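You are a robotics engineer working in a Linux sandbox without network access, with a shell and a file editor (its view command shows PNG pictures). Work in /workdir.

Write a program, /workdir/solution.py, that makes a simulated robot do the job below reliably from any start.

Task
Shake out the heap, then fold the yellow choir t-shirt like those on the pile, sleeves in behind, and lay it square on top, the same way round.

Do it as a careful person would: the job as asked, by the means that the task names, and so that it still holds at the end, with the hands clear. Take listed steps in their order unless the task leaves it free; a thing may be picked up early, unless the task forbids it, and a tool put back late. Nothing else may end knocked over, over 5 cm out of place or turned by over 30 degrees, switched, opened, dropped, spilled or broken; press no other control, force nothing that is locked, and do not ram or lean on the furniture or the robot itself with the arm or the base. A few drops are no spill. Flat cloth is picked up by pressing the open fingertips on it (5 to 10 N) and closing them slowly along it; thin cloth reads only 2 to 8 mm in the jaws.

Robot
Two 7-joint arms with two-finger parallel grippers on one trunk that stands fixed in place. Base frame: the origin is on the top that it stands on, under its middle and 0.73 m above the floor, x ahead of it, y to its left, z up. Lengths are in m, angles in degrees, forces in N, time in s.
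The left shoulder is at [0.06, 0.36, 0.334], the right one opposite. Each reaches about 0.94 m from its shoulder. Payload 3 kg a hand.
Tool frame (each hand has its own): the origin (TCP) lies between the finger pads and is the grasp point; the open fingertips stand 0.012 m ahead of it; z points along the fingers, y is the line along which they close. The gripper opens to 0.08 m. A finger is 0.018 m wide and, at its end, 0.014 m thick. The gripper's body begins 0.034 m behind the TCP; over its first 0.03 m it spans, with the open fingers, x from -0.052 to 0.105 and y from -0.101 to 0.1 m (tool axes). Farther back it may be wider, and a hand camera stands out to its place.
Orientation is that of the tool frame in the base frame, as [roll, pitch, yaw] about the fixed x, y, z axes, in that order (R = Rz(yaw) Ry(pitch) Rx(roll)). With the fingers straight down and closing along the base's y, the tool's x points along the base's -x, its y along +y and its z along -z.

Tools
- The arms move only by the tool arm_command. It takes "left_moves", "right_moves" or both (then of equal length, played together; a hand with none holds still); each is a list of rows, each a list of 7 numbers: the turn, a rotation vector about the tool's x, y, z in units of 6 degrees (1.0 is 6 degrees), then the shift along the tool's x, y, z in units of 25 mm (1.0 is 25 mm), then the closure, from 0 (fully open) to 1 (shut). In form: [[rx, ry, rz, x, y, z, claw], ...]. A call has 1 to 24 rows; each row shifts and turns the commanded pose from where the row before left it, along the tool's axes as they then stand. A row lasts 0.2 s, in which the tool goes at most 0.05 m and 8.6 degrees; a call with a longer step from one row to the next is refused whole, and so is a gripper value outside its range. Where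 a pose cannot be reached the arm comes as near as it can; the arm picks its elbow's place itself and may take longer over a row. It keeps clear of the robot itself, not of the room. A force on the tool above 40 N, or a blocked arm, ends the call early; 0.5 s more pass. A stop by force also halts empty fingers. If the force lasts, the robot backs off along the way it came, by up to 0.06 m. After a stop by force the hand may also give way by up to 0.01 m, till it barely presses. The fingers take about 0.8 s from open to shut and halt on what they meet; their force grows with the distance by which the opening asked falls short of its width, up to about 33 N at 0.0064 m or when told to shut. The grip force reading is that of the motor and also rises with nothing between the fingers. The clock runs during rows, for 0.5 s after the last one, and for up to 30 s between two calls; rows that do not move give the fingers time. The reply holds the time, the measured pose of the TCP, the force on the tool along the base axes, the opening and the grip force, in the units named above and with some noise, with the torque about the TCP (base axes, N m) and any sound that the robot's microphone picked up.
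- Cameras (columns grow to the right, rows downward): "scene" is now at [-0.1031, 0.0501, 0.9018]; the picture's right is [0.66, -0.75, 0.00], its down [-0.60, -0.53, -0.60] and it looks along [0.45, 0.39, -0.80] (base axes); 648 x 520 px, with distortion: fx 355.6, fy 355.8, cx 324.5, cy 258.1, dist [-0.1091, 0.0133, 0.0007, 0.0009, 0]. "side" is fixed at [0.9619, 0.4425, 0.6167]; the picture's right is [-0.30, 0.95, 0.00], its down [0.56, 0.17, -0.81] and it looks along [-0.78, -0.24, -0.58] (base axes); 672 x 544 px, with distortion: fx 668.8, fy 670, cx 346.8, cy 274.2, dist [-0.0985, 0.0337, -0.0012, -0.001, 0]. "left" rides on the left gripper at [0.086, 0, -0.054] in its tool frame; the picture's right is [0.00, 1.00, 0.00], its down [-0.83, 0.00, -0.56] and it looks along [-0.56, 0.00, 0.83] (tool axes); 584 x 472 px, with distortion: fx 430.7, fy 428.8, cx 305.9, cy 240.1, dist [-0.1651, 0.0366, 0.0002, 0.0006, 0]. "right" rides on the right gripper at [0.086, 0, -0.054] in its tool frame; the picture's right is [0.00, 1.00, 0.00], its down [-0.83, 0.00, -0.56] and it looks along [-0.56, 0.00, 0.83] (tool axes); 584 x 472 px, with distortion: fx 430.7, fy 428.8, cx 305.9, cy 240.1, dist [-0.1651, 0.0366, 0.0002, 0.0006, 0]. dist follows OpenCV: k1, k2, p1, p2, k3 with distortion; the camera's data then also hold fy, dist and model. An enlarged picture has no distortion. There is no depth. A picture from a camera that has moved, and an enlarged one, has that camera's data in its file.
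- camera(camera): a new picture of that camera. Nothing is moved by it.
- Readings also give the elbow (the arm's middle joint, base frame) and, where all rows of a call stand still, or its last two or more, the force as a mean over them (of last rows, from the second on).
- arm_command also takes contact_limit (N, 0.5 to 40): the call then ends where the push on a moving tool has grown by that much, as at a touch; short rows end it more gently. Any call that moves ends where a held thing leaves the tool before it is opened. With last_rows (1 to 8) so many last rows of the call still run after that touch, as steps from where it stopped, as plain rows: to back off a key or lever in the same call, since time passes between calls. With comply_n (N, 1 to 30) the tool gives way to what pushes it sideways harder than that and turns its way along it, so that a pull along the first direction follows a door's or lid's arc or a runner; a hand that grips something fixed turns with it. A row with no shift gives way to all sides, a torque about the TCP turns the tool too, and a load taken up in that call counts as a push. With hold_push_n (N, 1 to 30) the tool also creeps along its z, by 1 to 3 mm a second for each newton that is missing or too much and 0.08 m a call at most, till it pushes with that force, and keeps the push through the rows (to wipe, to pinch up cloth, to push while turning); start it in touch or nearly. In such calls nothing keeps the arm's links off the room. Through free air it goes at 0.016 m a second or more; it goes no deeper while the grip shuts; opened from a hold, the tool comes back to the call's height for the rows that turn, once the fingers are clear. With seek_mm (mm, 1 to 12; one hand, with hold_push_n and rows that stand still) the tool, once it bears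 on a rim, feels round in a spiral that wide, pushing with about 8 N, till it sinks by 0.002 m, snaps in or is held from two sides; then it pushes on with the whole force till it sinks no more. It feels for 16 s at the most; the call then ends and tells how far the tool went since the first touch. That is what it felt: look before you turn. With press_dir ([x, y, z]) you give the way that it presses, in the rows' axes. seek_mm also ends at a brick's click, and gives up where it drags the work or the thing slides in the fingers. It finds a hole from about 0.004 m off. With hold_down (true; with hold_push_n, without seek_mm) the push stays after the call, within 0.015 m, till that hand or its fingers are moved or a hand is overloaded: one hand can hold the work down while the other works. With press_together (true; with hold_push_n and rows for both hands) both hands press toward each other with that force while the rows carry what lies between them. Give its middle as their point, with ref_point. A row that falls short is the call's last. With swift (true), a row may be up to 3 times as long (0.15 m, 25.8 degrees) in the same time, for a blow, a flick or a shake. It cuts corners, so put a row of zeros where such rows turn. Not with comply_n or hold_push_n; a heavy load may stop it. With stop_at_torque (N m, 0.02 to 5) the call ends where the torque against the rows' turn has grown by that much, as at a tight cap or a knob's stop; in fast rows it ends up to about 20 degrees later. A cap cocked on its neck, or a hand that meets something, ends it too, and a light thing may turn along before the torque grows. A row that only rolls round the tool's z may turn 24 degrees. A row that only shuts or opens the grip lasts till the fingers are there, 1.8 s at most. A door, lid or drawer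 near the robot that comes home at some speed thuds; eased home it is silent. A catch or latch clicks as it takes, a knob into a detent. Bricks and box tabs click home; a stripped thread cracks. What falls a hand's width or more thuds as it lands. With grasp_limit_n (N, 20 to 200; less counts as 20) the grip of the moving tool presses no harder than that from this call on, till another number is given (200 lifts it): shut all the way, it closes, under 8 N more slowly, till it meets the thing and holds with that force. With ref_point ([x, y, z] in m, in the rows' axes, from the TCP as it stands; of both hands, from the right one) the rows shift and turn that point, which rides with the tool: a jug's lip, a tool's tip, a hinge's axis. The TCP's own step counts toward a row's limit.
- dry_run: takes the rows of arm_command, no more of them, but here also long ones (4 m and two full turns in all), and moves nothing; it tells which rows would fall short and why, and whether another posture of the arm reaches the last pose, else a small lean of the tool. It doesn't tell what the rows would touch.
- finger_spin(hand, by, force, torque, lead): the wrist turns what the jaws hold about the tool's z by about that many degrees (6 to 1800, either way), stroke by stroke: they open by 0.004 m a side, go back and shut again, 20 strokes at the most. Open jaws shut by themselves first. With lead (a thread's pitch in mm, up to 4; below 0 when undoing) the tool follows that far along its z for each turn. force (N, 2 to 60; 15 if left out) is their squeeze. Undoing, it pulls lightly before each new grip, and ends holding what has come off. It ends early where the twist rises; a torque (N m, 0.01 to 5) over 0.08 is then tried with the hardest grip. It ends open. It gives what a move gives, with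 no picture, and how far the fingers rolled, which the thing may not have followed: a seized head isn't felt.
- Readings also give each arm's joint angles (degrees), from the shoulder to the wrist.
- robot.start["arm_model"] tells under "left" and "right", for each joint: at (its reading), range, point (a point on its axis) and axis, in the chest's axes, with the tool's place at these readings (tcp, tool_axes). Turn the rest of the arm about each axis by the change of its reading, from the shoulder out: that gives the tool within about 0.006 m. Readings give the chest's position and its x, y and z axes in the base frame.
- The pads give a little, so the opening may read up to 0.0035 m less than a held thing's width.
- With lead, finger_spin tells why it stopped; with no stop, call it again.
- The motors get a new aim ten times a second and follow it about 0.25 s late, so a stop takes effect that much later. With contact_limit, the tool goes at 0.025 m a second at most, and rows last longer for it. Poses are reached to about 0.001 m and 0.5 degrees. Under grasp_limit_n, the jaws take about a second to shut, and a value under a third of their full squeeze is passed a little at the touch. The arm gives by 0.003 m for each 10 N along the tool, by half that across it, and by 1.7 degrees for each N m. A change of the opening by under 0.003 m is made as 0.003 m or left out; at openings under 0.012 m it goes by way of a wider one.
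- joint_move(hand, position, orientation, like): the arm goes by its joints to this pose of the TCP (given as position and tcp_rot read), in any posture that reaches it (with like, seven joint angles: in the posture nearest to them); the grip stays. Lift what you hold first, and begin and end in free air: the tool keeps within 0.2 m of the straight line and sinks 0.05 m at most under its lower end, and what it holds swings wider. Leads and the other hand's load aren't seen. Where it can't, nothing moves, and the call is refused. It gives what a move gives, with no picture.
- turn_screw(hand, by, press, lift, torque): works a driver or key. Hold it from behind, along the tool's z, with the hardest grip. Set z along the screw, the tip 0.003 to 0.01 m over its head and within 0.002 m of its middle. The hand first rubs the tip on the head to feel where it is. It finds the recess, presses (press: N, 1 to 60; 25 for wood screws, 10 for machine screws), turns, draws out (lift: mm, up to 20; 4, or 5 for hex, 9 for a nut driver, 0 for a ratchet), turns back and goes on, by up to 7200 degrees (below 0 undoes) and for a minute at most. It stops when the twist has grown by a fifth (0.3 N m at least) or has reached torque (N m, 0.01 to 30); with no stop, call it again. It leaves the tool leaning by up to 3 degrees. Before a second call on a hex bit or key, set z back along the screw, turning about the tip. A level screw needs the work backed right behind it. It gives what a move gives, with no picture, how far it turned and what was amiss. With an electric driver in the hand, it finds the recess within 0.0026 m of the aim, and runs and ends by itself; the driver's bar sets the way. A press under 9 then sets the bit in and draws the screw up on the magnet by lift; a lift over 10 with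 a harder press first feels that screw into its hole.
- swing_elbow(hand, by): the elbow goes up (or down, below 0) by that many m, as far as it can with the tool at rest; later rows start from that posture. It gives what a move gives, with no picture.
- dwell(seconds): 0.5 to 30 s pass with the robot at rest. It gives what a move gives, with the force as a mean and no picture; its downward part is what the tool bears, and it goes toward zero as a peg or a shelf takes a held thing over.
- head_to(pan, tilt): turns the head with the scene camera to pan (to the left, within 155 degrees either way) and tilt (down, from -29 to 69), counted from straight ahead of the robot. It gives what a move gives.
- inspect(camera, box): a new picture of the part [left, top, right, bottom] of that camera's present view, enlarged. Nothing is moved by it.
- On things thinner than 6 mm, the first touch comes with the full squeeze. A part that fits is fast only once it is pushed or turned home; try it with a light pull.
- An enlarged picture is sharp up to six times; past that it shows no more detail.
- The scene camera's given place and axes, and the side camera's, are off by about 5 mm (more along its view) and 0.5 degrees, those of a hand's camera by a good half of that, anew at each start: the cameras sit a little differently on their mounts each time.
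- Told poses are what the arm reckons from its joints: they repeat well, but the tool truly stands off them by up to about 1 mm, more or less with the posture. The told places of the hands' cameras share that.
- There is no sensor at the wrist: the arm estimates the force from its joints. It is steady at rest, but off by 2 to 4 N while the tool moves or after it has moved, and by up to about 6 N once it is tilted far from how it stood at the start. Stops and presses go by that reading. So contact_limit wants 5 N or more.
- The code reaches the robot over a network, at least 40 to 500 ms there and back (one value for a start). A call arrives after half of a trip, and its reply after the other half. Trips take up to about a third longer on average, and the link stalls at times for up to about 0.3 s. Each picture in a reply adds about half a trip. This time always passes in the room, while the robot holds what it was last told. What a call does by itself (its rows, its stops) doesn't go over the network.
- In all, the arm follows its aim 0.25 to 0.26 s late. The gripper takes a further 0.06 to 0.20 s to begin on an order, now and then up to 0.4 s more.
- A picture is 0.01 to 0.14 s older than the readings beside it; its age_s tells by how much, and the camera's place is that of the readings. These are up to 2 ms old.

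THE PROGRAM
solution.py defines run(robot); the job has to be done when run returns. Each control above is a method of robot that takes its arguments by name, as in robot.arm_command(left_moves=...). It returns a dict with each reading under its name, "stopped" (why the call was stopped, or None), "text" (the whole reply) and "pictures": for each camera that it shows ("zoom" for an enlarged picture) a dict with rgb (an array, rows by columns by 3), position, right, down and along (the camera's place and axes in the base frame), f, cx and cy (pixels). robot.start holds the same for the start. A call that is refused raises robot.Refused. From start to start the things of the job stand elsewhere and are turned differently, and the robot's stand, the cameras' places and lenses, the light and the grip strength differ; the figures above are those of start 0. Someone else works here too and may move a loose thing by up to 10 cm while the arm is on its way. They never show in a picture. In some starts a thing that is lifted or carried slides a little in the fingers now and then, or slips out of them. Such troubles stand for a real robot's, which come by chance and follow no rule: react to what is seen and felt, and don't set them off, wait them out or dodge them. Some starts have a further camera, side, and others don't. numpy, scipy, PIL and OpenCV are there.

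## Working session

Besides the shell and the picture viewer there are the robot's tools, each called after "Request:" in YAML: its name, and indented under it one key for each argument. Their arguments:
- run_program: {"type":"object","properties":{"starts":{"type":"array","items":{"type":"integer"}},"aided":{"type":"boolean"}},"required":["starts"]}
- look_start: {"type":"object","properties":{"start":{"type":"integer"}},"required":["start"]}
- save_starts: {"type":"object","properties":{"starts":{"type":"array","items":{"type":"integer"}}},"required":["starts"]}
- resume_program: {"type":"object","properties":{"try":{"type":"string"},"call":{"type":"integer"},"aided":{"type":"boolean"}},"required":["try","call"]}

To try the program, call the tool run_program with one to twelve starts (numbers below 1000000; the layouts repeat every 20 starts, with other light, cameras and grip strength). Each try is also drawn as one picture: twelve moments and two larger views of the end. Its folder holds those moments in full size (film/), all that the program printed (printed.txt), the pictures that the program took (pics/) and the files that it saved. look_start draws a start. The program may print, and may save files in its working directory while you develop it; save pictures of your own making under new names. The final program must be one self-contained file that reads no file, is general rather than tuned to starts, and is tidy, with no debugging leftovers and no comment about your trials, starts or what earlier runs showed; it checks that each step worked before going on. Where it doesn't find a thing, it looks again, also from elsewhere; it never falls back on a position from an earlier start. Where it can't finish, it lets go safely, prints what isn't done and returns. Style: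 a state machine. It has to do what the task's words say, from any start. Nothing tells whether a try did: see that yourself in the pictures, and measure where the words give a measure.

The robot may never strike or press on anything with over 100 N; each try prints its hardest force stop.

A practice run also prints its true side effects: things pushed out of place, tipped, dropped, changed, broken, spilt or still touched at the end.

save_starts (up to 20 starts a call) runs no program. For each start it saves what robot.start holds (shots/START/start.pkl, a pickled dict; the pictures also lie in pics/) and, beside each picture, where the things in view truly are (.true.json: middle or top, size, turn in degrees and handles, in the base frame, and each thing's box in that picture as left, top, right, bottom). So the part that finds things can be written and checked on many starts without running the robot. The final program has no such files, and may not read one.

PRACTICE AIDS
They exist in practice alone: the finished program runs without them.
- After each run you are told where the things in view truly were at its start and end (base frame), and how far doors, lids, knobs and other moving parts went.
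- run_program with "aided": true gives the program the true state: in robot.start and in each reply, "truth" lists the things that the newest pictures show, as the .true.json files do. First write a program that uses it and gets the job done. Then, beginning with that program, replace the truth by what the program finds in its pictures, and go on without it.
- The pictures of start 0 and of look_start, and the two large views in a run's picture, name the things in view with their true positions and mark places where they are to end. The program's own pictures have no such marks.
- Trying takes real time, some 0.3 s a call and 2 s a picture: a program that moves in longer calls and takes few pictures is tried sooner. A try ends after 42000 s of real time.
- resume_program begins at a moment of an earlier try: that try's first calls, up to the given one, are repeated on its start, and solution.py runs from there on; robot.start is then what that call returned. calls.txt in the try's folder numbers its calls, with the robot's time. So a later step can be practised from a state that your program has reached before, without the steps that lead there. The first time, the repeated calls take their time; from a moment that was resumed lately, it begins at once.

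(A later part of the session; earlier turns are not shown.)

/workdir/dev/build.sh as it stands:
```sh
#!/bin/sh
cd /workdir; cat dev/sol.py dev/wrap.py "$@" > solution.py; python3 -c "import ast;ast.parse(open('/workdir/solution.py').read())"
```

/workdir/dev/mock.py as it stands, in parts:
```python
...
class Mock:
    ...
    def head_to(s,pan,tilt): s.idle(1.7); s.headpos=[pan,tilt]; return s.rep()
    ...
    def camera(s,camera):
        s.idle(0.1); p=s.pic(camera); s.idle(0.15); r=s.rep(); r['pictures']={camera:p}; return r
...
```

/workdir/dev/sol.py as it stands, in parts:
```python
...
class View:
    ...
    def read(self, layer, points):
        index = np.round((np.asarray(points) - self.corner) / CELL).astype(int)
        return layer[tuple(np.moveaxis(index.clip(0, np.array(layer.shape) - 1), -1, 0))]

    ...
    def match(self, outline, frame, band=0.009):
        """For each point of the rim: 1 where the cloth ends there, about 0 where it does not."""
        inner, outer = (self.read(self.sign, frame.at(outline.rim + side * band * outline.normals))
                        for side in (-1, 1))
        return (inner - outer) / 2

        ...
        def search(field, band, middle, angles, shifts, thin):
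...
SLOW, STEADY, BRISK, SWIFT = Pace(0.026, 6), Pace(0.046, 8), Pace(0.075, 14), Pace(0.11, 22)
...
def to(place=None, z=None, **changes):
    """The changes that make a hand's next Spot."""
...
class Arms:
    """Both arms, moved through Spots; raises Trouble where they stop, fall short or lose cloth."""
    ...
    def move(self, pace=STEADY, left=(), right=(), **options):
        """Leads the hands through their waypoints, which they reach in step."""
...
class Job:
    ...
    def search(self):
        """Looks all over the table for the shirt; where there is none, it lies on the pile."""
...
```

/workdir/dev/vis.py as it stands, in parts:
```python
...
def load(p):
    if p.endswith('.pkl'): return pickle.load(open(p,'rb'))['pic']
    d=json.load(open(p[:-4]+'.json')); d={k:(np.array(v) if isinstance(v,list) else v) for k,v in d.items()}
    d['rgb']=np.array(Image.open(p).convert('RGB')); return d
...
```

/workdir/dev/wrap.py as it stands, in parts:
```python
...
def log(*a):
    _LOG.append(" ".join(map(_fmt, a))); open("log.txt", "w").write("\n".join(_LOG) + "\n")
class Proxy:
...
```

```bash
cd /workdir/runs; cut -c1-190 009_start0/log.txt; python3 -c "
import pickle
S=pickle.load(open('/workdir/shots/0/start.pkl','rb')); print(S['arm_model']['right'])"
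```

```text
    fit [0.303, 0.205] 5.5 match 1.0
    fit [0.407, 0.475] 128.0 match 0.446
  #1 t=3.4 r=11 a | l8 [0.44, 0.271, 0.28] F[1.5, 0.5, 0.2] g40.0 e0.01 q3=-10 | r8 [0.421, -0.551, 0.25] F[0.5, 0.4, 1.7] g39.7 e0.01 q3=-40
flat [0.327, 0.03] pile [0.303, 0.205] 5.5
== inward
  #2 t=5.7 r=19 a | l4 [0.406, 0.047, 0.408] F[0.9, 0.5, -0.5] g40.0 e0.04 q3=9 | r4 [0.446, -0.395, 0.416] F[2.0, 0.2, 0.4] g39.7 e-0.03 q3=-21
  #3 t=6.6 r=25 a | l1 [0.397, -0.009, 0.441] F[2.4, 0.5, -1.5] g40.0 e0.06 q3=13 | r1 [0.452, -0.356, 0.458] F[0.6, 0.8, 0.0] g39.7 e-0.02 q3=-17
  #4 t=8.9 r=34 a | l4 [0.544, 0.021, 0.424] F[0.9, -0.6, -0.6] g40.0 e0.15 q3=8 | r4 [0.599, -0.325, 0.443] F[-1.3, 0.0, -0.1] g39.7 e0.12 q3=-21
  #5 t=11.2 r=42 a | l4 [0.59, 0.032, 0.301] F[-0.2, -1.1, 0.7] g40.0 e0.20 q3=7 | r4 [0.646, -0.314, 0.318] F[0.1, -0.1, -1.3] g39.7 e0.18 q3=-20
  #6 t=12.7 r=48 a | l4 [0.603, 0.034, 0.141] F[0.7, 0.0, -0.7] g40.0 e0.26 q3=6 | r4 [0.658, -0.312, 0.158] F[0.6, -0.2, -0.2] g39.7 e0.25 q3=-20
  #7 t=14.3 r=54 a | l4 [0.474, 0.007, 0.08] F[1.5, -1.2, 0.6] g40.0 e0.23 q3=6 | r4 [0.529, -0.339, 0.081] F[1.7, -0.1, -0.6] g39.7 e0.22 q3=-18
  #8 t=16.6 r=62 a | l4 [0.319, -0.026, 0.054] F[0.7, 0.2, 1.2] g40.0 e0.18 q3=8 | r4 [0.374, -0.372, 0.053] F[1.6, -1.1, 0.6] g39.7 e0.18 q3=-11
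  #9 t=17.9 r=68 a | l2 [0.24, -0.042, 0.04] F[2.3, -1.4, 0.4] g40.0 e0.15 q3=7 | r2 [0.296, -0.389, 0.04] F[1.2, 0.5, 0.0] g39.7 e0.18 q3=19
  #10 t=19.8 r=76 a | l2 [0.241, -0.044, 0.04] F[2.7, -1.0, 0.6] g40.0 e0.15 q3=7 | r2 [0.296, -0.389, 0.041] F[-0.9, 2.2, 0.7] g39.7 e0.18 q3=19
  #11 t=25.1 r=94 a | l4 [0.39, 0.192, 0.248] F[1.4, -0.8, 1.1] g40.0 e0.02 q3=-10 | r4 [0.388, -0.51, 0.226] F[-0.3, 2.1, 1.1] g39.7 e0.15 q3=-111
  #12 t=26.7 r=102 a | l1 [0.441, 0.27, 0.28] F[1.8, 0.5, -0.3] g40.0 e0.02 q3=-18 | r1 [0.421, -0.55, 0.25] F[-0.7, 1.3, -0.2] g39.7 e0.19 q3=-109
  #13 t=30.8 r=117 j | r0 [0.419, -0.55, 0.25] F[-0.4, 1.1, -0.5] g39.7 e0.03 q3=-14
== outward
  #14 t=33.0 r=128 a | l4 [0.406, 0.047, 0.408] F[0.4, 0.6, 0.2] g40.0 e0.05 q3=1 | r4 [0.473, -0.388, 0.416] F[-0.4, 0.5, -0.9] g39.7 e-0.01 q3=-2
  #15 t=34.1 r=131 a | l1 [0.397, -0.009, 0.439] F[1.6, -0.4, -0.6] g40.0 e0.07 q3=5 | r1 [0.488, -0.347, 0.458] F[-0.9, -0.7, 0.5] g39.7 e0.01 q3=2
  #16 t=36.4 r=141 a | l4 [0.268, -0.036, 0.42] F[1.5, 0.0, 1.1] g40.0 e0.02 q3=13 | r4 [0.359, -0.375, 0.438] F[-0.8, 0.7, 0.5] g39.7 e-0.11 q3=-1
  #17 t=38.2 r=149 a | l4 [0.138, -0.063, 0.399] F[1.3, 0.0, 0.3] g40.0 e0.00 q3=21 | r4 [0.229, -0.404, 0.419] F[-1.3, 1.0, 1.8] g39.7 e-0.12 q3=-8
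  #18 t=40.5 r=158 a | l4 [0.18, -0.056, 0.278] F[1.8, 0.8, -0.5] g40.0 e0.03 q3=21 | r4 [0.271, -0.395, 0.297] F[-0.6, 1.6, 0.6] g39.7 e-0.10 q3=-6
  #19 t=42.0 r=164 a | l4 [0.29, -0.032, 0.192] F[1.2, -0.3, 0.6] g40.0 e0.09 q3=14 | r4 [0.382, -0.371, 0.21] F[-1.3, 1.2, 0.5] g39.7 e-0.02 q3=-3
  #20 t=43.6 r=171 a | l4 [0.406, -0.008, 0.084] F[1.1, -1.0, 2.0] g40.0 e0.20 q3=8 | r4 [0.496, -0.346, 0.092] F[-0.7, 0.4, -0.5] g39.7 e0.20 q3=-2
  #21 t=44.7 r=175 a | l2 [0.464, 0.004, 0.028] F[-0.5, 0.2, 0.3] g40.0 e0.25 q3=5 | r2 [0.553, -0.333, 0.028] F[-1.6, -0.9, -0.1] g39.7 e0.28 q3=-1
  #22 t=45.8 r=180 a | l2 [0.463, 0.005, 0.028] F[0.4, -0.4, 1.1] g40.0 e0.24 q3=4 | r2 [0.553, -0.333, 0.028] F[-1.1, 0.3, -0.1] g39.7 e0.28 q3=-1
  #23 t=47.7 r=187 a | l4 [0.448, 0.182, 0.237] F[0.4, -2.1, -0.2] g40.0 e0.07 q3=2 | r4 [0.465, -0.478, 0.217] F[0.1, 1.8, -0.3] g39.7 e0.08 q3=-10
  #24 t=49.5 r=195 a | l1 [0.44, 0.269, 0.279] F[2.2, -0.8, 0.7] g40.0 e0.01 q3=-7 | r1 [0.421, -0.55, 0.25] F[0.5, 1.6, 1.7] g39.7 e0.03 q3=-15
== halve
  #25 t=51.6 r=203 a | l4 [0.5, -0.068, 0.185] F[2.3, -1.3, 0.8] g34.0 e0.23 q3=6 | r4 [0.268, -0.282, 0.172] F[1.1, -0.5, 1.6] g36.7 e-0.02 q3=26
  #26 t=53.0 r=208 a | l2 [0.515, -0.154, 0.11] F[-0.8, 0.0, 0.8] g34.0 e0.28 q3=11 | r2 [0.23, -0.214, 0.111] F[0.4, 2.1, 2.1] g33.5 e0.03 q3=43
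  #27 t=54.5 r=215 a | l4 [0.515, -0.153, 0.015] F[0.4, -0.3, 0.5] g34.0 e0.29 q3=9 | r4 [0.23, -0.214, 0.017] F[0.6, 1.8, 1.8] g33.5 e0.21 q3=32
  #28 t=56.1 r=221 a | l4 [0.515, -0.153, 0.014] F[0.8, 1.9, 3.4] g0.0 e0.29 q3=9 | r4 [0.23, -0.214, 0.015] F[-0.2, 1.3, 1.3] g0.0 e0.21 q3=32
  #29 t=57.5 r=226 a | l3 [0.515, -0.154, 0.04] F[0.3, -1.9, 0.4] g0.0 e0.29 q3=10 | r3 [0.23, -0.214, 0.042] F[-0.3, 0.9, -1.3] g0.0 e0.16 q3=42
  #30 t=59.1 r=232 a | l4 [0.515, -0.153, 0.208] F[1.4, -0.7, -0.2] g0.0 e0.26 q3=10 | r4 [0.23, -0.214, 0.209] F[1.2, -0.5, -0.6] g0.0 e-0.09 q3=40
  #31 t=60.6 r=238 a | l4 [0.491, -0.103, 0.249] F[2.0, -0.7, 0.6] g0.0 e0.21 q3=7 | r4 [0.242, -0.256, 0.251] F[-1.9, 3.2, 1.6] g0.0 e-0.09 q3=25
  #32 t=62.9 r=245 a | l4 [0.415, -0.04, 0.25] F[1.2, -1.8, 0.3] g0.0 e0.14 q3=5 | r4 [0.26, -0.283, 0.251] F[-1.5, 1.5, 1.3] g0.0 e-0.08 q3=14
  #33 t=64.4 r=250 a | l4 [0.305, 0.015, 0.25] F[1.3, 0.7, -0.5] g0.0 e0.05 q3=11 | r4 [0.273, -0.273, 0.251] F[-0.4, 0.3, 2.2] g0.0 e-0.09 q3=10
  #34 t=66.0 r=257 a | l4 [0.344, 0.026, 0.172] F[1.4, -0.4, 1.1] g0.0 e0.10 q3=10 | r4 [0.345, -0.266, 0.173] F[-0.3, 0.2, 1.7] g0.0 e-0.01 q3=8
  #35 t=67.5 r=262 a | l4 [0.465, 0.026, 0.058] F[2.1, -0.1, 1.2] g0.0 e0.23 q3=3 | r4 [0.464, -0.266, 0.058] F[-1.1, 1.5, 0.0] g0.0 e0.22 q3=5
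  #36 t=68.5 r=266 a | l1 [0.495, 0.026, 0.028] F[1.8, -0.3, 0.3] g0.0 e0.25 q3=3 | r1 [0.495, -0.265, 0.029] F[-0.3, 0.8, 0.8] g0.0 e0.25 q3=3
  #37 t=69.6 r=270 a | l2 [0.495, 0.026, 0.027] F[0.9, -1.2, -0.8] g35.1 e0.25 q3=3 | r2 [0.495, -0.265, 0.029] F[1.0, 0.7, 0.9] g35.1 e0.25 q3=3
  #38 t=71.7 r=278 a | l4 [0.458, 0.188, 0.236] F[-0.3, -1.1, 1.3] g38.1 e0.08 q3=0 | r4 [0.445, -0.455, 0.217] F[0.5, -0.3, 1.5] g38.1 e0.05 q3=-6
  #39 t=73.1 r=284 a | l1 [0.44, 0.27, 0.28] F[0.7, 0.2, -0.8] g41.0 e0.01 q3=-8 | r1 [0.42, -0.55, 0.25] F[0.1, 1.4, -1.0] g41.0 e0.03 q3=-14
  #40 t=74.3 r=288 a | l2 [0.343, 0.155, 0.3] F[-0.1, -0.5, 1.7] g41.0 e0.01 q3=18
== fold
  #42 t=77.2 r=300 a | l4 [0.456, -0.125, 0.194] F[0.7, -1.2, 0.7] g45.1 e0.24 q3=23 | r4 [0.337, -0.266, 0.172] F[0.0, 1.0, 0.3] g45.1 e0.01 q3=-38
  #43 t=78.6 r=306 a | l2 [0.483, -0.195, 0.11] F[-0.3, -0.7, 0.6] g45.1 e0.29 q3=25 | r2 [0.316, -0.194, 0.112] F[0.7, 1.7, 0.2] g45.1 e0.11 q3=-45
  #44 t=80.2 r=311 a | l4 [0.484, -0.195, 0.015] F[1.0, -1.8, 1.1] g45.1 e0.30 q3=23 | r4 [0.316, -0.194, 0.018] F[0.5, -0.5, 1.0] g45.1 e0.18 q3=-42
  #45 t=81.8 r=319 a | l4 [0.484, -0.195, 0.014] F[2.2, 0.1, 0.2] g15.1 e0.30 q3=23 | r4 [0.316, -0.195, 0.015] F[-1.1, -1.4, 1.2] g15.1 e0.18 q3=-41
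  #46 t=83.4 r=326 a | l4 [0.483, -0.195, 0.014] F[0.9, -1.2, 1.5] g0.0 e0.30 q3=23 | r4 [0.316, -0.195, 0.015] F[-0.8, 0.2, 1.5] g0.0 e0.18 q3=-42
  #47 t=84.3 r=331 a | l1 [0.484, -0.195, 0.04] F[1.4, 0.7, 0.1] g0.0 e0.30 q3=24 | r1 [0.316, -0.195, 0.042] F[-0.3, -0.8, -1.0] g0.0 e0.17 q3=-44
== stack
  #48 t=86.6 r=340 a | l4 [0.485, -0.194, 0.219] F[0.2, -0.9, 1.0] g0.0 e0.27 q3=29 | r4 [0.316, -0.195, 0.222] F[-0.4, 0.0, 0.3] g0.0 e0.03 q3=-38
  #49 t=88.1 r=346 a | l4 [0.484, -0.194, 0.399] F[0.7, 0.4, 0.2] g0.0 e0.25 q3=31 | r4 [0.316, -0.196, 0.401] F[-0.9, 1.8, -0.4] g0.0 e0.01 q3=-25
  #50 t=90.4 r=355 a | l4 [0.441, -0.018, 0.403] F[1.4, -0.2, 0.6] g0.0 e0.14 q3=31 | r4 [0.274, -0.028, 0.406] F[-0.6, 0.8, 0.4] g0.0 e0.08 q3=-26
  #51 t=91.7 r=360 a | l3 [0.409, 0.114, 0.408] F[1.2, -0.7, 1.3] g0.0 e0.04 q3=22 | r3 [0.243, 0.098, 0.41] F[-1.7, 0.2, 1.8] g0.0 e0.11 q3=-31
  #52 t=94.0 r=368 a | l4 [0.405, 0.159, 0.34] F[0.4, 0.3, 1.7] g0.0 e0.03 q3=19 | r4 [0.238, 0.141, 0.343] F[-1.7, -0.7, 2.4] g0.0 e0.12 q3=-40
  #53 t=95.6 r=375 a | l4 [0.398, 0.228, 0.268] F[-0.5, -0.2, 1.0] g0.0 e0.03 q3=15 | r4 [0.232, 0.211, 0.27] F[-1.1, 2.4, 0.9] g0.0 e0.05 q3=-55
  #54 t=97.2 r=381 a | l4 [0.394, 0.266, 0.192] F[1.2, -1.8, 1.1] g0.0 e0.07 q3=13 | r4 [0.228, 0.25, 0.194] F[-3.1, 1.2, 2.1] g0.0 e0.01 q3=-46
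  #55 t=99.5 r=389 a | l4 [0.4, 0.21, 0.116] F[2.0, -0.5, 1.8] g0.0 e0.15 q3=17 | r4 [0.232, 0.195, 0.118] F[-1.2, 0.3, 1.7] g0.0 e0.01 q3=-44
  #56 t=101.0 r=395 a | l3 [0.406, 0.154, 0.072] F[0.6, 1.1, 1.2] g0.0 e0.21 q3=19 | r3 [0.238, 0.139, 0.075] F[-0.8, 2.7, 2.1] g0.0 e0.01 q3=-43
  #57 t=102.1 r=400 a | l2 [0.405, 0.154, 0.072] F[0.4, 1.4, 0.3] g35.1 e0.21 q3=19 | r2 [0.238, 0.139, 0.076] F[-1.2, 2.5, 1.9] g35.1 e0.01 q3=-43
  #58 t=103.4 r=406 a | l2 [0.408, 0.129, 0.148] F[1.6, 0.0, -0.5] g35.1 e0.15 q3=21 | r2 [0.241, 0.115, 0.15] F[-0.7, 0.6, 0.5] g35.1 e0.04 q3=-50
== park
  #59 t=105.8 r=415 a | l4 [0.422, 0.19, 0.227] F[0.6, -0.4, 1.6] g38.1 e0.06 q3=20 | r4 [0.317, -0.17, 0.216] F[-0.2, 2.7, 1.4] g38.1 e0.03 q3=-39
  #60 t=107.8 r=421 a | l4 [0.44, 0.27, 0.28] F[1.5, 0.3, -0.4] g41.0 e0.00 q3=19 | r4 [0.42, -0.55, 0.25] F[0.3, 1.5, 0.8] g41.0 e-0.00 q3=-51
END 107.8 421.083
{'at': [38.54, 22.71, 5.24, 91.01, -2.2, 66.29, 44.21], 'range': [[-164.0, 164.0], [-99.0, 99.0], [-164.0, 164.0], [6.0, 174.0], [-164.0, 164.0], [-33.0, 179.0], [-209.0, 119.0]], 'point': [[0.06, -0.36, 0.0], [0.06, -0.36, 0.0], [0.1554, -0.284, 0.2915], [0.21, -0.2309, 0.2598], [0.4879, 0.0354, 0.1815], [0.4879, 0.0354, 0.1815], [0.551, 0.097, 0.0746]], 'axis': [[0.0, 0.0, 1.0], [-0.623, 0.7822, 0.0], [0.302, 0.2406, 0.9224], [-0.6863, 0.7264, 0.0353], [0.6562, 0.6394, -0.4007], [-0.6979, 0.7162, 0.0002], [0.001, 0.0012, -1.0]], 'slides': [False, False, False, False, False, False, False], 'tcp': [0.5511, 0.0971, -0.0254], 'tool_axes': [[-1.0, -0.0008, -0.001], [-0.0008, 1.0, 0.0012], [0.001, 0.0012, -1.0]]}
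```

```bash
cd /workdir/runs; ls 009_start10 009_start10/film; sed -n 26,30p 009_start10/calls.txt | cut -c1-600; cat 009_start13/printed.txt | head; grep -h "limit at" */log.txt | cut -c1-300 | head; for s in 5 2 16; do echo "--- $s"; sed -n '/== halve/,$p' 009_start$s/log.txt | cut -c1-175 | sed -n '3,6p;18,26p;33,40p'; done
```

```text
009_start10:
calls.txt
film
film.png
log.txt
pics
printed.txt
solution.py

009_start10/film:
00_0s.png
01_5s.png
02_12s.png
03_21s.png
04_27s.png
05_33s.png
06_39s.png
07_45s.png
08_51s.png
09_57s.png
10_67s.png
11_67s.png
26 44.9 s arm_command
27 46.4 s arm_command
28 47.6 s arm_command
29 49.2 s arm_command
30 50.7 s arm_command
[pinched] t=27.9 real=632 stop=stopped in row 2 (right hand): the force on the tool passed its limit at 70 N (the readings are from after the stop); the commanded pose is now the measured one | l p=[0.4021, 0.0773, 0.1728] F=[2.7, 2.1, -0.2] gap=0.0041 ex=0.0901 | r p=[0.4071, -0.2012, 0.0167] F=[1.
[pinched] t=27.4 real=740 stop=stopped in row 2 (right hand): the force on the tool passed its limit at 64 N (the readings are from after the stop); the commanded pose is now the measured one | l p=[0.3994, 0.0533, 0.1815] F=[-0.9, -1.1, 1.1] gap=0.008 ex=0.1521 | r p=[0.3801, -0.0851, 0.0192] F=[0.
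[pinched] t=27.4 real=762 stop=stopped in row 2 (right hand): the force on the tool passed its limit at 62 N (the readings are from after the stop); the commanded pose is now the measured one | l p=[0.3999, 0.0571, 0.1847] F=[-1.0, -0.4, -1.5] gap=0.0069 ex=0.0692 | r p=[0.403, -0.079, 0.0189] F=[1.
   short right [0.461, -0.336, 0.011] [0.447, -0.334, 0.013] 0.104 ['stopped in row 2 (right hand): the force on the tool passed its limit at 40 N (the readings are from after the stop); the commanded pose is now the measured one']
STOPPED stopped in row 2 (right hand): the force on the tool passed its limit at 40 N (the readings are from after the stop); the commanded pose is now the measured one
[g2 shut] t=30.9 real=1027 stop=stopped in row 2 (right hand): the force on the tool passed its limit at 40 N (the readings are from after the stop); the commanded pose is now the measured one | l p=[0.3979, -0.2531, 0.4392] F=[-0.4, -0.7, 0.9] gap=0.0061 ex=0.202 | r p=[0.4467, -0.3337, 0.0128] F=[
   short left [0.423, -0.033, 0.135] [0.395, -0.044, 0.118] 0.172 ['the right upper arm leant on something, up to 177 N', 'stopped in row 1 (right hand): the force on the tool passed its limit at 51 N (the readings are from after the stop); the commanded pose is now the measured one']
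   short right [0.206, -0.137, 0.134] [0.253, -0.121, 0.115] 1.155 ['the right upper arm leant on something, up to 177 N', 'stopped in row 1 (right hand): the force on the tool passed its limit at 51 N (the readings are from after the stop); the commanded pose is now the measured one']
STOPPED stopped in row 1 (right hand): the force on the tool passed its limit at 51 N (the readings are from after the stop); the commanded pose is now the measured one
   short left [0.242, 0.274, 0.292] [0.298, 0.273, 0.253] 23.133 ['the right upper arm leant on something, up to 212 N', 'stopped in row 3 (right hand): the force on the tool passed its limit at 70 N (the readings are from after the stop); the commanded pose is now the measured one']
--- 5
  #26 t=58.4 r=216 a | l2 [0.524, -0.195, 0.11] F[-0.5, -1.2, 0.4] g34.0 e0.31 q3=26 | r2 [0.238, -0.255, 0.11] F[-2.0, -0.1, 0.0] g33.6 e0.05 q3=34
  #27 t=60.1 r=224 a | l4 [0.524, -0.195, 0.015] F[1.2, 1.5, 0.4] g34.0 e0.32 q3=24 | r4 [0.238, -0.255, 0.016] F[-1.8, -0.3, -0.6] g33.6 e0.21 q3=26
  #28 t=61.9 r=230 a | l4 [0.524, -0.195, 0.015] F[-0.4, 1.4, 3.5] g0.0 e0.32 q3=24 | r4 [0.24, -0.255, 0.015] F[-0.7, -0.2, 4.0] g0.0 e0.21 q3=26
  #29 t=64.2 r=239 a | l3 [0.524, -0.195, 0.041] F[0.4, -0.8, -0.3] g0.0 e0.31 q3=25 | r3 [0.239, -0.255, 0.041] F[-2.7, 0.7, 0.1] g0.0 e0.17 q3=32
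== fold
  #42 t=86.2 r=317 a | l4 [0.458, -0.166, 0.193] F[1.8, -0.3, 1.1] g44.9 e0.28 q3=41 | r4 [0.337, -0.299, 0.172] F[0.7, -0.1, 0.2] g44.9 e-0.00 q3=-44
  #43 t=88.5 r=326 a | l2 [0.484, -0.236, 0.11] F[2.0, -0.2, -0.4] g44.9 e0.31 q3=40 | r2 [0.317, -0.236, 0.11] F[-0.4, -0.1, -0.1] g44.9 e0.10 q3=-59
  #44 t=90.6 r=334 a | l4 [0.483, -0.237, 0.072] F[1.3, 0.9, 0.8] g44.9 e0.31 q3=39 | r4 [0.317, -0.236, 0.077] F[-0.8, 1.4, -0.3] g44.9 e0.14 q3=-67 right hand out of reach, 
TROUBLE Trouble('an arm fell short')
== stack
  #45 t=93.1 r=343 a | l4 [0.484, -0.236, 0.236] F[2.3, -1.2, 0.4] g44.9 e0.29 q3=43 | r4 [0.316, -0.237, 0.238] F[0.3, 0.1, 0.0] g44.9 e0.01 q3=-41
  #46 t=94.9 r=350 a | l4 [0.484, -0.235, 0.399] F[-1.0, -1.3, -0.4] g44.9 e0.27 q3=46 | r4 [0.315, -0.238, 0.4] F[-0.5, 0.1, -0.4] g44.9 e0.00 q3=-28
  #47 t=96.8 r=356 a | l4 [0.425, -0.099, 0.403] F[-0.3, -0.4, -1.0] g44.9 e0.21 q3=57 | r4 [0.262, -0.072, 0.404] F[0.5, -1.3, -1.4] g44.9 e0.04 q3=-18
  #54 t=111.0 r=405 a | l2 [0.382, 0.073, 0.073] F[1.1, 0.7, -0.5] g44.9 e0.25 q3=44 | r2 [0.223, 0.133, 0.074] F[-0.5, 1.7, -0.1] g44.9 e0.11 q3=-10
  #55 t=112.4 r=410 a | l2 [0.373, 0.049, 0.148] F[0.4, 0.5, 0.4] g44.9 e0.19 q3=54 | r2 [0.215, 0.109, 0.149] F[0.4, 0.8, -0.1] g44.9 e0.09 q3=-14
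== park
  #56 t=116.3 r=426 a | l4 [0.402, 0.144, 0.228] F[0.0, -0.2, 1.5] g44.9 e0.04 q3=51 | r4 [0.288, -0.128, 0.211] F[0.7, 0.6, -0.6] g44.9 e0.11 q3=-61 right hand out of reach, 
TROUBLE Trouble('an arm fell short')
END 116.3 426.319
--- 2
  #26 t=51.0 r=205 a | l2 [0.515, -0.153, 0.11] F[0.0, 0.3, 0.4] g34.0 e0.30 q3=25 | r2 [0.231, -0.212, 0.111] F[1.6, -0.7, 1.1] g33.6 e0.03 q3=44
  #27 t=52.5 r=210 a | l4 [0.515, -0.154, 0.015] F[0.9, 0.0, -0.8] g34.0 e0.32 q3=22 | r4 [0.23, -0.213, 0.016] F[1.5, -0.5, 1.7] g33.6 e0.21 q3=33
  #28 t=54.0 r=218 a | l4 [0.514, -0.154, 0.014] F[-1.6, 2.2, 3.7] g0.0 e0.32 q3=22 | r4 [0.231, -0.212, 0.015] F[0.9, 1.2, 5.8] g0.0 e0.21 q3=32
  #29 t=56.2 r=227 a | l3 [0.515, -0.153, 0.04] F[2.1, 2.4, -0.5] g0.0 e0.31 q3=23 | r3 [0.231, -0.212, 0.041] F[1.0, -0.8, -0.6] g0.0 e0.17 q3=42
== fold
  #42 t=74.4 r=301 a | l4 [0.46, -0.119, 0.193] F[1.6, 1.0, 0.5] g44.9 e0.27 q3=41 | r4 [0.339, -0.265, 0.171] F[1.1, 0.6, 1.0] g44.9 e0.01 q3=-33
  #43 t=76.4 r=309 a | l2 [0.483, -0.196, 0.11] F[0.0, 0.0, 1.1] g44.9 e0.32 q3=40 | r2 [0.318, -0.194, 0.111] F[0.5, 1.2, 0.9] g44.9 e0.11 q3=-39
  #44 t=77.8 r=314 a | l4 [0.484, -0.196, 0.015] F[2.1, 1.4, 1.3] g44.9 e0.33 q3=36 | r4 [0.317, -0.194, 0.016] F[-0.1, 0.5, -0.6] g44.9 e0.18 q3=-43
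  #45 t=79.3 r=321 a | l4 [0.483, -0.195, 0.014] F[2.3, 2.4, 0.3] g15.0 e0.33 q3=36 | r4 [0.317, -0.194, 0.014] F[0.8, 0.5, 1.4] g15.0 e0.18 q3=-43
  #46 t=80.8 r=328 a | l4 [0.483, -0.195, 0.014] F[0.3, 0.6, -0.1] g0.0 e0.33 q3=36 | r4 [0.317, -0.194, 0.014] F[0.6, 0.5, 1.4] g0.0 e0.18 q3=-43
  #47 t=81.8 r=335 a | l1 [0.483, -0.195, 0.041] F[1.4, 2.2, -0.5] g0.0 e0.32 q3=37 | r1 [0.318, -0.195, 0.041] F[0.7, 0.9, 0.0] g0.0 e0.17 q3=-44
== stack
  #48 t=84.0 r=344 a | l4 [0.483, -0.195, 0.22] F[2.4, 2.4, 0.2] g0.0 e0.30 q3=43 | r4 [0.318, -0.193, 0.22] F[0.4, -0.6, 1.4] g0.0 e0.02 q3=-32
  #55 t=97.7 r=400 a | l4 [0.421, 0.227, 0.115] F[2.3, 1.1, 1.0] g0.0 e0.17 q3=9 | r4 [0.257, 0.238, 0.116] F[-0.3, -0.2, 1.8] g0.0 e0.10 q3=-5
  #56 t=99.2 r=407 a | l3 [0.418, 0.171, 0.073] F[2.0, 1.6, -0.6] g0.0 e0.21 q3=12 | r3 [0.253, 0.182, 0.073] F[-0.3, 0.3, 0.8] g0.0 e0.10 q3=-4
  #57 t=100.2 r=412 a | l2 [0.419, 0.171, 0.073] F[0.0, 0.5, 0.5] g35.0 e0.21 q3=12 | r2 [0.253, 0.182, 0.074] F[-0.4, 0.0, 1.6] g35.0 e0.10 q3=-4
  #58 t=102.0 r=421 a | l2 [0.417, 0.147, 0.148] F[0.3, 1.6, 1.4] g35.0 e0.15 q3=15 | r2 [0.252, 0.157, 0.148] F[-0.1, -0.3, 0.7] g35.0 e0.09 q3=-5
== park
  #59 t=104.1 r=427 a | l4 [0.428, 0.2, 0.228] F[0.2, 1.0, -0.2] g37.9 e0.07 q3=13 | r4 [0.325, -0.144, 0.214] F[-0.1, 0.4, 0.9] g37.9 e0.01 q3=-12
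  #60 t=106.8 r=439 a | l4 [0.441, 0.27, 0.28] F[0.8, 1.4, 0.1] g41.0 e0.00 q3=14 | r4 [0.42, -0.549, 0.249] F[1.2, -0.3, 1.3] g41.0 e0.02 q3=-27
END 106.8 439.013
--- 16
  #26 t=47.5 r=182 a | l2 [0.517, -0.166, 0.111] F[0.1, -0.1, 0.0] g33.8 e0.30 q3=26 | r2 [0.234, -0.224, 0.111] F[2.7, -1.0, 1.2] g33.8 e0.04 q3=41
  #27 t=48.9 r=188 a | l4 [0.517, -0.165, 0.015] F[0.0, 0.2, 1.2] g33.8 e0.32 q3=24 | r4 [0.234, -0.224, 0.016] F[1.3, 1.0, 0.5] g33.8 e0.21 q3=31
  #28 t=50.3 r=194 a | l4 [0.517, -0.166, 0.014] F[-0.3, -0.9, 1.9] g0.0 e0.32 q3=24 | r4 [0.234, -0.224, 0.015] F[2.7, 0.1, -0.5] g0.0 e0.21 q3=30
  #29 t=51.5 r=199 a | l3 [0.518, -0.166, 0.04] F[1.3, -0.6, -1.2] g0.0 e0.32 q3=25 | r3 [0.235, -0.224, 0.042] F[2.2, 0.8, 0.7] g0.0 e0.17 q3=39
== fold
  #42 t=68.6 r=267 a | l4 [0.461, -0.141, 0.193] F[1.1, 0.3, -1.0] g44.1 e0.29 q3=44 | r4 [0.339, -0.275, 0.172] F[0.3, -0.7, 0.9] g44.8 e0.01 q3=-37
  #43 t=70.2 r=272 a | l2 [0.483, -0.207, 0.11] F[1.1, -1.2, 1.0] g47.1 e0.32 q3=43 | r2 [0.319, -0.206, 0.112] F[-0.3, -1.7, 0.3] g44.8 e0.11 q3=-46
  #44 t=71.6 r=278 a | l4 [0.483, -0.208, 0.016] F[1.4, -1.2, -0.5] g47.1 e0.33 q3=39 | r4 [0.319, -0.205, 0.017] F[0.8, -0.8, 1.6] g44.8 e0.19 q3=-31
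  #45 t=73.0 r=282 a | l4 [0.483, -0.207, 0.014] F[0.7, -1.0, 0.1] g14.8 e0.33 q3=39 | r4 [0.319, -0.205, 0.015] F[1.2, -0.5, 1.4] g14.8 e0.20 q3=-31
  #46 t=74.4 r=287 a | l4 [0.483, -0.207, 0.014] F[0.2, -1.0, -0.4] g0.0 e0.33 q3=39 | r4 [0.319, -0.205, 0.015] F[1.2, -0.5, 1.4] g0.0 e0.20 q3=-31
  #47 t=75.2 r=290 a | l1 [0.484, -0.207, 0.041] F[0.6, -0.8, 0.8] g0.0 e0.33 q3=40 | r1 [0.319, -0.205, 0.042] F[0.8, -1.0, 0.5] g0.0 e0.17 q3=-34
== stack
  #48 t=76.6 r=296 a | l4 [0.483, -0.207, 0.22] F[1.4, 0.7, -0.4] g0.0 e0.30 q3=46 | r4 [0.318, -0.206, 0.222] F[-0.4, -0.4, -0.7] g0.0 e0.02 q3=-37
  #55 t=87.2 r=337 a | l4 [0.429, 0.156, 0.116] F[1.2, -1.2, -0.1] g0.0 e0.21 q3=50 | r4 [0.268, 0.188, 0.118] F[0.5, 0.3, 0.9] g0.0 e0.07 q3=-17
  #56 t=88.4 r=343 a | l3 [0.419, 0.1, 0.073] F[0.2, 0.9, -0.3] g0.0 e0.26 q3=44 | r3 [0.258, 0.132, 0.076] F[0.7, 0.6, 0.7] g0.0 e0.05 q3=-26
  #57 t=89.4 r=347 a | l2 [0.419, 0.1, 0.074] F[0.1, 0.3, -0.3] g35.0 e0.26 q3=44 | r2 [0.258, 0.132, 0.075] F[1.3, 1.4, 1.1] g35.0 e0.04 q3=-30
  #58 t=90.5 r=351 a | l2 [0.414, 0.076, 0.148] F[-0.1, -0.5, -0.7] g35.0 e0.21 q3=54 | r2 [0.252, 0.108, 0.15] F[0.3, 0.0, 1.1] g35.0 e0.06 q3=-28
== park
  #59 t=92.8 r=361 a | l4 [0.425, 0.159, 0.228] F[1.4, -1.9, -1.1] g38.0 e0.06 q3=52 | r4 [0.324, -0.175, 0.216] F[0.6, 1.9, -0.2] g38.0 e-0.05 q3=9
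  #60 t=94.9 r=367 a | l4 [0.441, 0.27, 0.28] F[-0.4, 0.4, -0.2] g41.0 e-0.01 q3=47 | r4 [0.42, -0.55, 0.25] F[0.7, 1.1, 0.8] g41.0 e0.04 q3=-4
END 94.9 367.251
```

View /workdir/runs/009_start13/film.png

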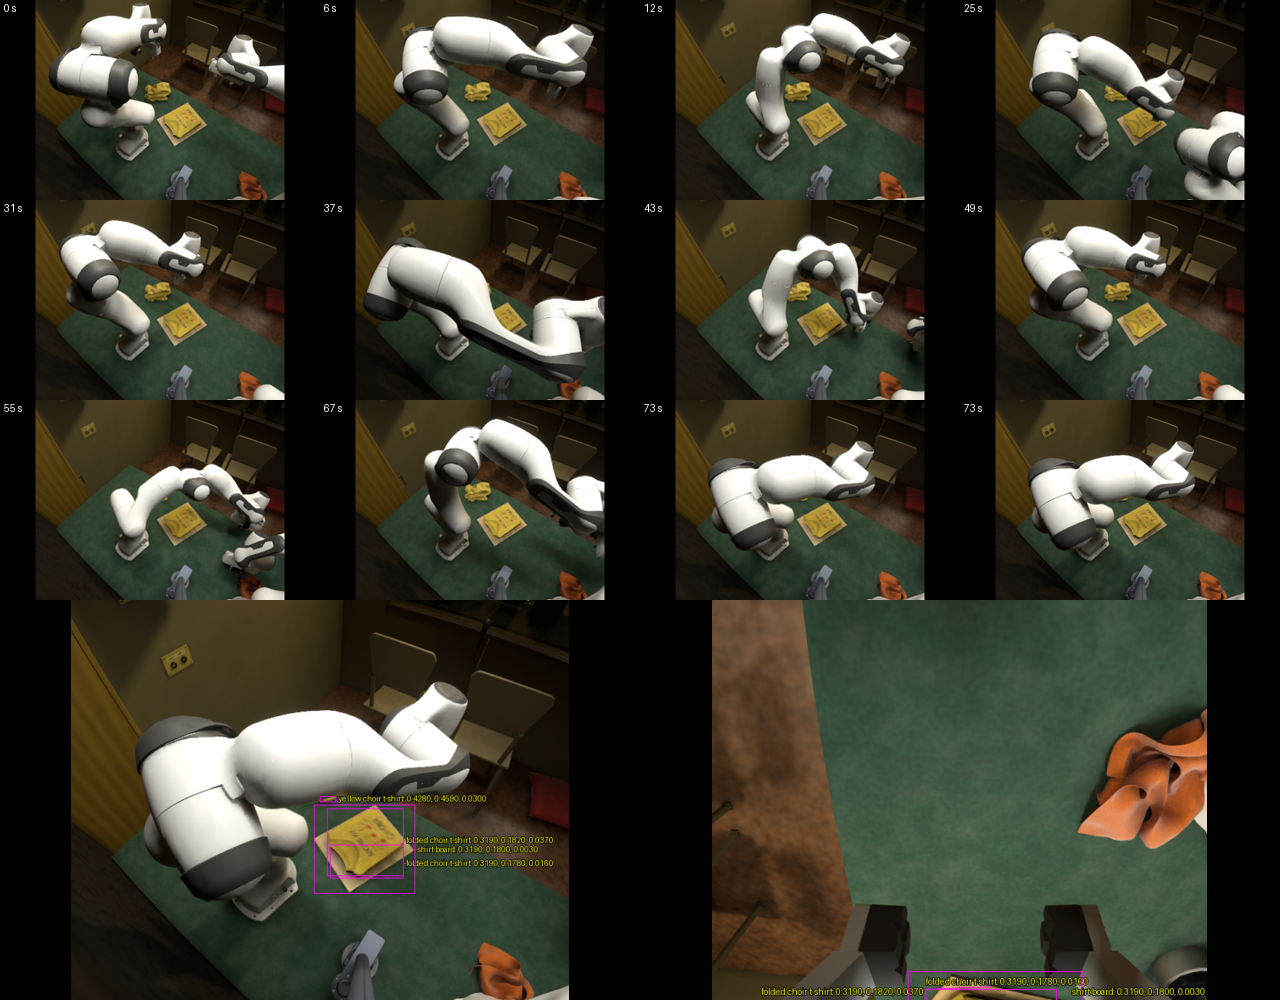

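```bash
cd /workdir/runs; grep -l "limit at" */log.txt; grep -n "def pinch" -A32 ../dev/e4.py ../dev/lib1.py | cut -c1-220 | head -70; grep -h -B3 "limit at [4-7]" 004_start*/log.txt | cut -c1-420 | head -16; ls 003_start13 003_start13/pics 002_start0/pics
```

```text
004_start2/log.txt
004_start3/log.txt
004_start8/log.txt
005_start3/log.txt
008_start2/log.txt
008_start6/log.txt
009_start10/log.txt
009_start13/log.txt
../dev/e4.py:18:def pinch(b, T, V, push=False, op=None, lift=0.05, tag="p"):
../dev/e4.py-19-    """T: hand -> (xy, closing direction pointing out of the cloth)"""
../dev/e4.py-20-    op = op or V["open"]; c0 = 1 - op / 0.08
../dev/e4.py-21-    yaw = {h: jaw(h, d) for h, (p, d) in T.items()}
../dev/e4.py-22-    pin = V["pin"] and not push
../dev/e4.py-23-    P = {h: np.array(p[:2]) + (unit(d[:2]) * op / 2 * 0 if pin else 0) for h, (p, d) in T.items()}
../dev/e4.py-24-    zt = 0.02 if push else V["z"]
../dev/e4.py-25-    way = {h: [W(h, v3(P[h], max(0.09, min(b.pos(h)[2], 0.14))), yaw[h], c0), W(h, v3(P[h], 0.035), yaw[h], c0), W(h, v3(P[h], zt + 0.005), yaw[h], c0), W(h, v3(P[h], zt), yaw[h], c0)] for h in T}
../dev/e4.py-26-    b.go(step=0.1, turn=20, kw=dict(swift=True), **{h: w[:1] for h, w in way.items()})
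../dev/e4.py-27-    b.go(**{h: w[1:] for h, w in way.items()}); st(b, tag + " touch")
../dev/e4.py-28-    n = V["n"]
../dev/e4.py-29-    paths = {}
../dev/e4.py-30-    for h, (p, d) in T.items():
../dev/e4.py-31-        d = unit(v3(d, 0))
../dev/e4.py-32-        q = b.pos(h).copy()
../dev/e4.py-33-        if not push: q[2] += np.clip((b.force(h)[2] - 7) / 3300, -0.002, 0.008)
../dev/e4.py-34-        paths[h] = [(q + (-d * op / 2 * (i + 1) / n if pin else np.cross(d, Z) * 0.0004 * (i + 1)), b.rot(h), c0 + (1 - c0) * (i + 1) / n) for i in range(n)]
../dev/e4.py-35-        if push: paths[h] = [(q, b.rot(h), c0)] * 3 + paths[h]
../dev/e4.py-36-        paths[h] += [(paths[h][-1][0] + np.cross(d, Z) * 0.0004 * i, b.rot(h), 1.0) for i in (1, 2)]
../dev/e4.py-37-    b.play(paths, **(dict(hold_push_n=7) if push else {})); st(b, tag + " shut")
../dev/e4.py-38-    for h in T: b.cam(h, tag)
../dev/e4.py-39-    if lift:
../dev/e4.py-40-        b.go(**{h: (b.pos(h) + Z * lift, None) for h in T}); st(b, tag + " up")
../dev/e4.py-41-    return all(b.gap(h) > 0.0006 for h in T)
../dev/e4.py-42-
../dev/e4.py-43-def shake(b, hs, amp=0.1, n=2):
../dev/e4.py-44-    b.play({h: [(b.pos(h) + [0, 0, dz], b.rot(h), 1.0) for dz in [-amp, -amp, 0, 0] * n] for h in hs}, swift=True)
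../dev/e4.py-45-
../dev/e4.py-46-BOX = [240, 200, 540, 440]
../dev/e4.py-47-def own(b, tag, box=BOX):
../dev/e4.py-48-    pic = look(b, tag, box)
../dev/e4.py-49-    if b.truth is None: pic = look(b, tag + "w")
../dev/e4.py-50-    return np.array(b.truth["own_corners"] + [b.truth["neck"]]), pic
l0 own [[0.444, -0.231, 0.012], [0.397, -0.183, 0.002], [0.421, 0.061, 0.001], [0.435, 0.001, 0.003]] neck [0.407, 0.072, 0.163] open 0.29
tip [0.406, -0.223] [0.079, -0.997]
[touch] t=26.9 real=599 stop=None | l p=[0.4021, 0.0773, 0.1728] F=[2.1, 1.4, -2.2] gap=0.0041 ex=0.0901 | r p=[0.4049, -0.2017, 0.0156] F=[-3.8, 0.0, 38.3] gap=0.05 ex=0.219
[pinched] t=27.9 real=632 stop=stopped in row 2 (right hand): the force on the tool passed its limit at 70 N (the readings are from after the stop); the commanded pose is now the measured one | l p=[0.4021, 0.0773, 0.1728] F=[2.7, 2.1, -0.2] gap=0.0041 ex=0.0901 | r p=[0.4071, -0.2012, 0.0167] F=[1.3, 0.8, 4.9] gap=0.03 ex=0.2202
--
l0 own [[0.451, 0.055, 0.02], [0.409, 0.04, 0.072], [0.37, 0.02, 0.001], [0.459, -0.088, 0.007]] neck [0.398, -0.077, 0.005] open 0.19
tip [0.38, -0.106] [0.125, -0.992]
[touch] t=26.4 real=705 stop=None | l p=[0.3995, 0.0533, 0.1814] F=[-0.2, -1.1, -0.2] gap=0.008 ex=0.1521 | r p=[0.3783, -0.0854, 0.0177] F=[-6.1, -3.0, 24.1] gap=0.0294 ex=0.2041
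[pinched] t=27.4 real=740 stop=stopped in row 2 (right hand): the force on the tool passed its limit at 64 N (the readings are from after the stop); the commanded pose is now the measured one | l p=[0.3994, 0.0533, 0.1815] F=[-0.9, -1.1, 1.1] gap=0.008 ex=0.1521 | r p=[0.3801, -0.0851, 0.0192] F=[0.1, 0.1, 4.7] gap=0.0138 ex=0.2041
--
l0 own [[0.445, 0.063, 0.022], [0.411, 0.042, 0.076], [0.324, -0.005, 0.001], [0.472, -0.076, 0.007]] neck [0.403, -0.074, 0.004] open 0.19
tip [0.402, -0.101] [0.014, -1.0]
[touch] t=25.3 real=693 stop=None | l p=[0.3999, 0.0572, 0.1847] F=[-0.1, -1.0, -1.8] gap=0.0069 ex=0.0692 | r p=[0.4028, -0.08, 0.0176] F=[-2.2, -4.5, 13.6] gap=0.0396 ex=0.216
[pinched] t=27.4 real=762 stop=stopped in row 2 (right hand): the force on the tool passed its limit at 62 N (the readings are from after the stop); the commanded pose is now the measured one | l p=[0.3999, 0.0571, 0.1847] F=[-1.0, -0.4, -1.5] gap=0.0069 ex=0.0692 | r p=[0.403, -0.079, 0.0189] F=[1.0, -1.9, 3.6] gap=0.0059 ex=0.2161
002_start0/pics:
000_left.json
000_left.png
000_right.json
000_right.png
000_scene.json
000_scene.png
000_side.json
000_side.png
002_left.json
002_left.png
006_scene.json
006_scene.png
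008_scene.json
008_scene.png
015_side.json
015_side.png
018_scene.json
018_scene.png
019_side.json
019_side.png

003_start13:
a_left.pkl
a_right.pkl
b_scene.pkl
b_zoom.pkl
calls.txt
film
film.png
pics
printed.txt
solution.py

003_start13/pics:
000_left.json
000_left.png
000_right.json
000_right.png
000_scene.json
000_scene.png
000_side.json
000_side.png
003_right.json
003_right.png
005_left.json
005_left.png
009_scene.json
009_scene.png
010_zoom.json
010_zoom.png
```

View /workdir/start0/pics/000_side.png

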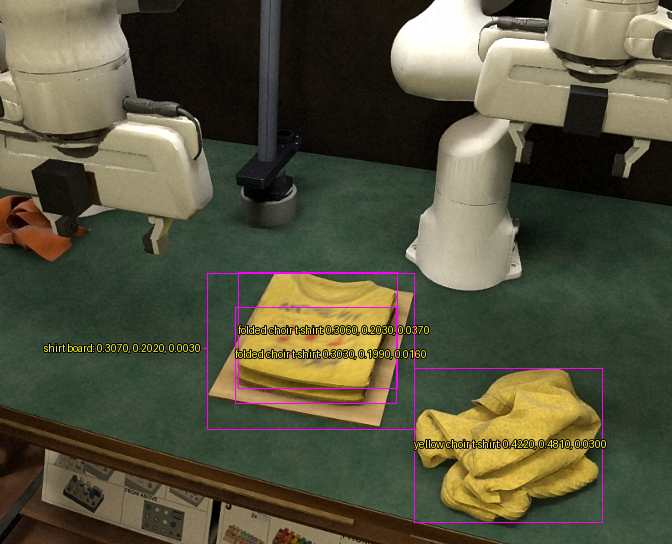

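```bash
cd /workdir/runs; python3 - <<'EOF'
import glob,re
for f in sorted(glob.glob('00[5678]_start*/log.txt')):
    L=open(f).read().split('\n'); out=[]
    for i,l in enumerate(L):
        if re.match(r'\[.* touch\]',l):
            nxt=[m for m in L[i+1:i+8] if re.match(r'\[.* shut\]',m)][:1]
            if not nxt: continue
            for h in 'lr':
                g=lambda s:re.search(r'\| '+h+r' p=\[(.*?)\] F=\[(.*?)\] gap=(\S+)',s)
                a,b=g(l),g(nxt[0])
                z=float(a[1].split(',')[2])
                if z<0.025: out.append(f"{h} z{z*1000:.1f} F{float(a[2].split(',')[2]):.0f}>{float(b[2].split(',')[2]):.0f} z{float(b[1].split(',')[2])*1000:.1f} g{float(a[3])*1000:.0f}>{float(b[3])*1000:.1f}"+(' STOP' if 'limit' in nxt[0] else ''))
    print(f[:10],' | '.join(out))
EOF
```

```text
005_start0 l z19.5 F2>7 z16.3 g50>3.8 | r z16.2 F7>9 z16.4 g30>7.3 | l z15.1 F6>4 z15.0 g30>1.9 | l z15.1 F5>8 z15.3 g30>1.9 | r z15.4 F2>6 z14.9 g30>2.4 | l z14.3 F4>7 z14.4 g29>2.4 | r z15.2 F3>6 z15.2 g30>3.5
005_start1 l z20.6 F2>6 z16.4 g50>5.2 | r z16.1 F8>8 z16.4 g25>2.2 | l z16.9 F8>6 z15.8 g24>0.0
005_start2 l z20.2 F2>10 z16.7 g50>3.9 | r z18.7 F18>11 z19.8 g44>5.5 | r z22.1 F1>1 z20.4 g44>0.0
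005_start3 l z19.6 F0>7 z16.3 g50>6.7 | r z12.7 F-2>-2 z12.8 g30>21.1 STOP
005_start6 l z20.7 F-0>7 z15.7 g50>5.3
005_start8 l z20.2 F0>7 z15.6 g50>7.3 | r z12.5 F3>6 z12.6 g40>0.0
006_start0 
007_start1 
008_start0 
008_start1 
008_start2 
008_start3 
008_start6 
008_start8 
```

```bash
cd /workdir/dev; grep -h -A1 "leant" ../runs/008_start*/log.txt | cut -c1-330 | head -12; cat > survey2.py <<'EOF'
def run(robot):
    global _P
    _P = Proxy(robot); _P.state = "start"
    arms=Arms(_P); arms.move(SWIFT,left=[to((0.44,0.27),0.28,yaw=-90)],right=[to((0.6,-0.2),0.2,yaw=90)])
    for pan,tilt in ((-60,20),(-100,20),(-145,25),(-100,55),(100,20),(145,25),(60,10)):
        robot.head_to(pan=pan,tilt=tilt); robot.camera(camera="scene")
    # look back with the hands' cameras
    arms.move(SWIFT,right=[to((0.75,-0.3),0.5,yaw=180,lean=(0,0))]); arms.move(SWIFT,right=[to((0.6,-0.3),0.5,lean=(55,0))]); robot.camera(camera="right")
    arms.move(SWIFT,right=[to((0.6,-0.3),0.5,yaw=150,lean=(45,35))]); robot.camera(camera="right")
    arms.move(SWIFT,left=[to((0.75,0.3),0.5,yaw=-180,lean=(0,0))]); arms.move(SWIFT,left=[to((0.6,0.3),0.5,lean=(55,0))]); robot.camera(camera="left")
EOF
./build.sh dev/survey2.py
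```

```text
   short right [0.295, -0.224, 0.234] [0.297, -0.219, 0.226] 1.02 ['the right forearm leant on something, up to 24 N', 'stopped in row 2 (right hand): the arm was blocked (forearm on something outside); the commanded pose is now the measured one']
STOPPED stopped in row 2 (right hand): the arm was blocked (forearm on something outside); the commanded pose is now the measured one
--
   short left [0.293, 0.277, 0.244] [0.309, 0.275, 0.238] 4.395 ['the right upper arm leant on something, up to 113 N', 'stopped in row 2 (right hand): the arm was blocked (upper arm on something outside); the commanded pose is now the measured one']
   short right [0.264, -0.021, 0.244] [0.285, -0.01, 0.239] 1.988 ['the right upper arm leant on something, up to 113 N', 'stopped in row 2 (right hand): the arm was blocked (upper arm on something outside); the commanded pose is now the measured one']
STOPPED stopped in row 2 (right hand): the arm was blocked (upper arm on something outside); the commanded pose is now the measured one
--
   short left [0.279, 0.283, 0.25] [0.282, 0.281, 0.255] 5.419 ['the right upper arm leant on something, up to 66 N', 'stopped in row 1 (right hand): the arm was blocked (upper arm on something outside); the commanded pose is now the measured one']
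   short right [0.262, -0.017, 0.25] [0.263, 0.003, 0.255] 5.207 ['the right upper arm leant on something, up to 66 N', 'stopped in row 1 (right hand): the arm was blocked (upper arm on something outside); the commanded pose is now the measured one']
STOPPED stopped in row 1 (right hand): the arm was blocked (upper arm on something outside); the commanded pose is now the measured one
--
   short left [0.206, 0.267, 0.299] [0.257, 0.271, 0.285] 19.115 ['the right upper arm leant on something, up to 169 N', 'stopped in row 2 (right hand): the arm was blocked (upper arm on something outside); the commanded pose is now the measured one']
```

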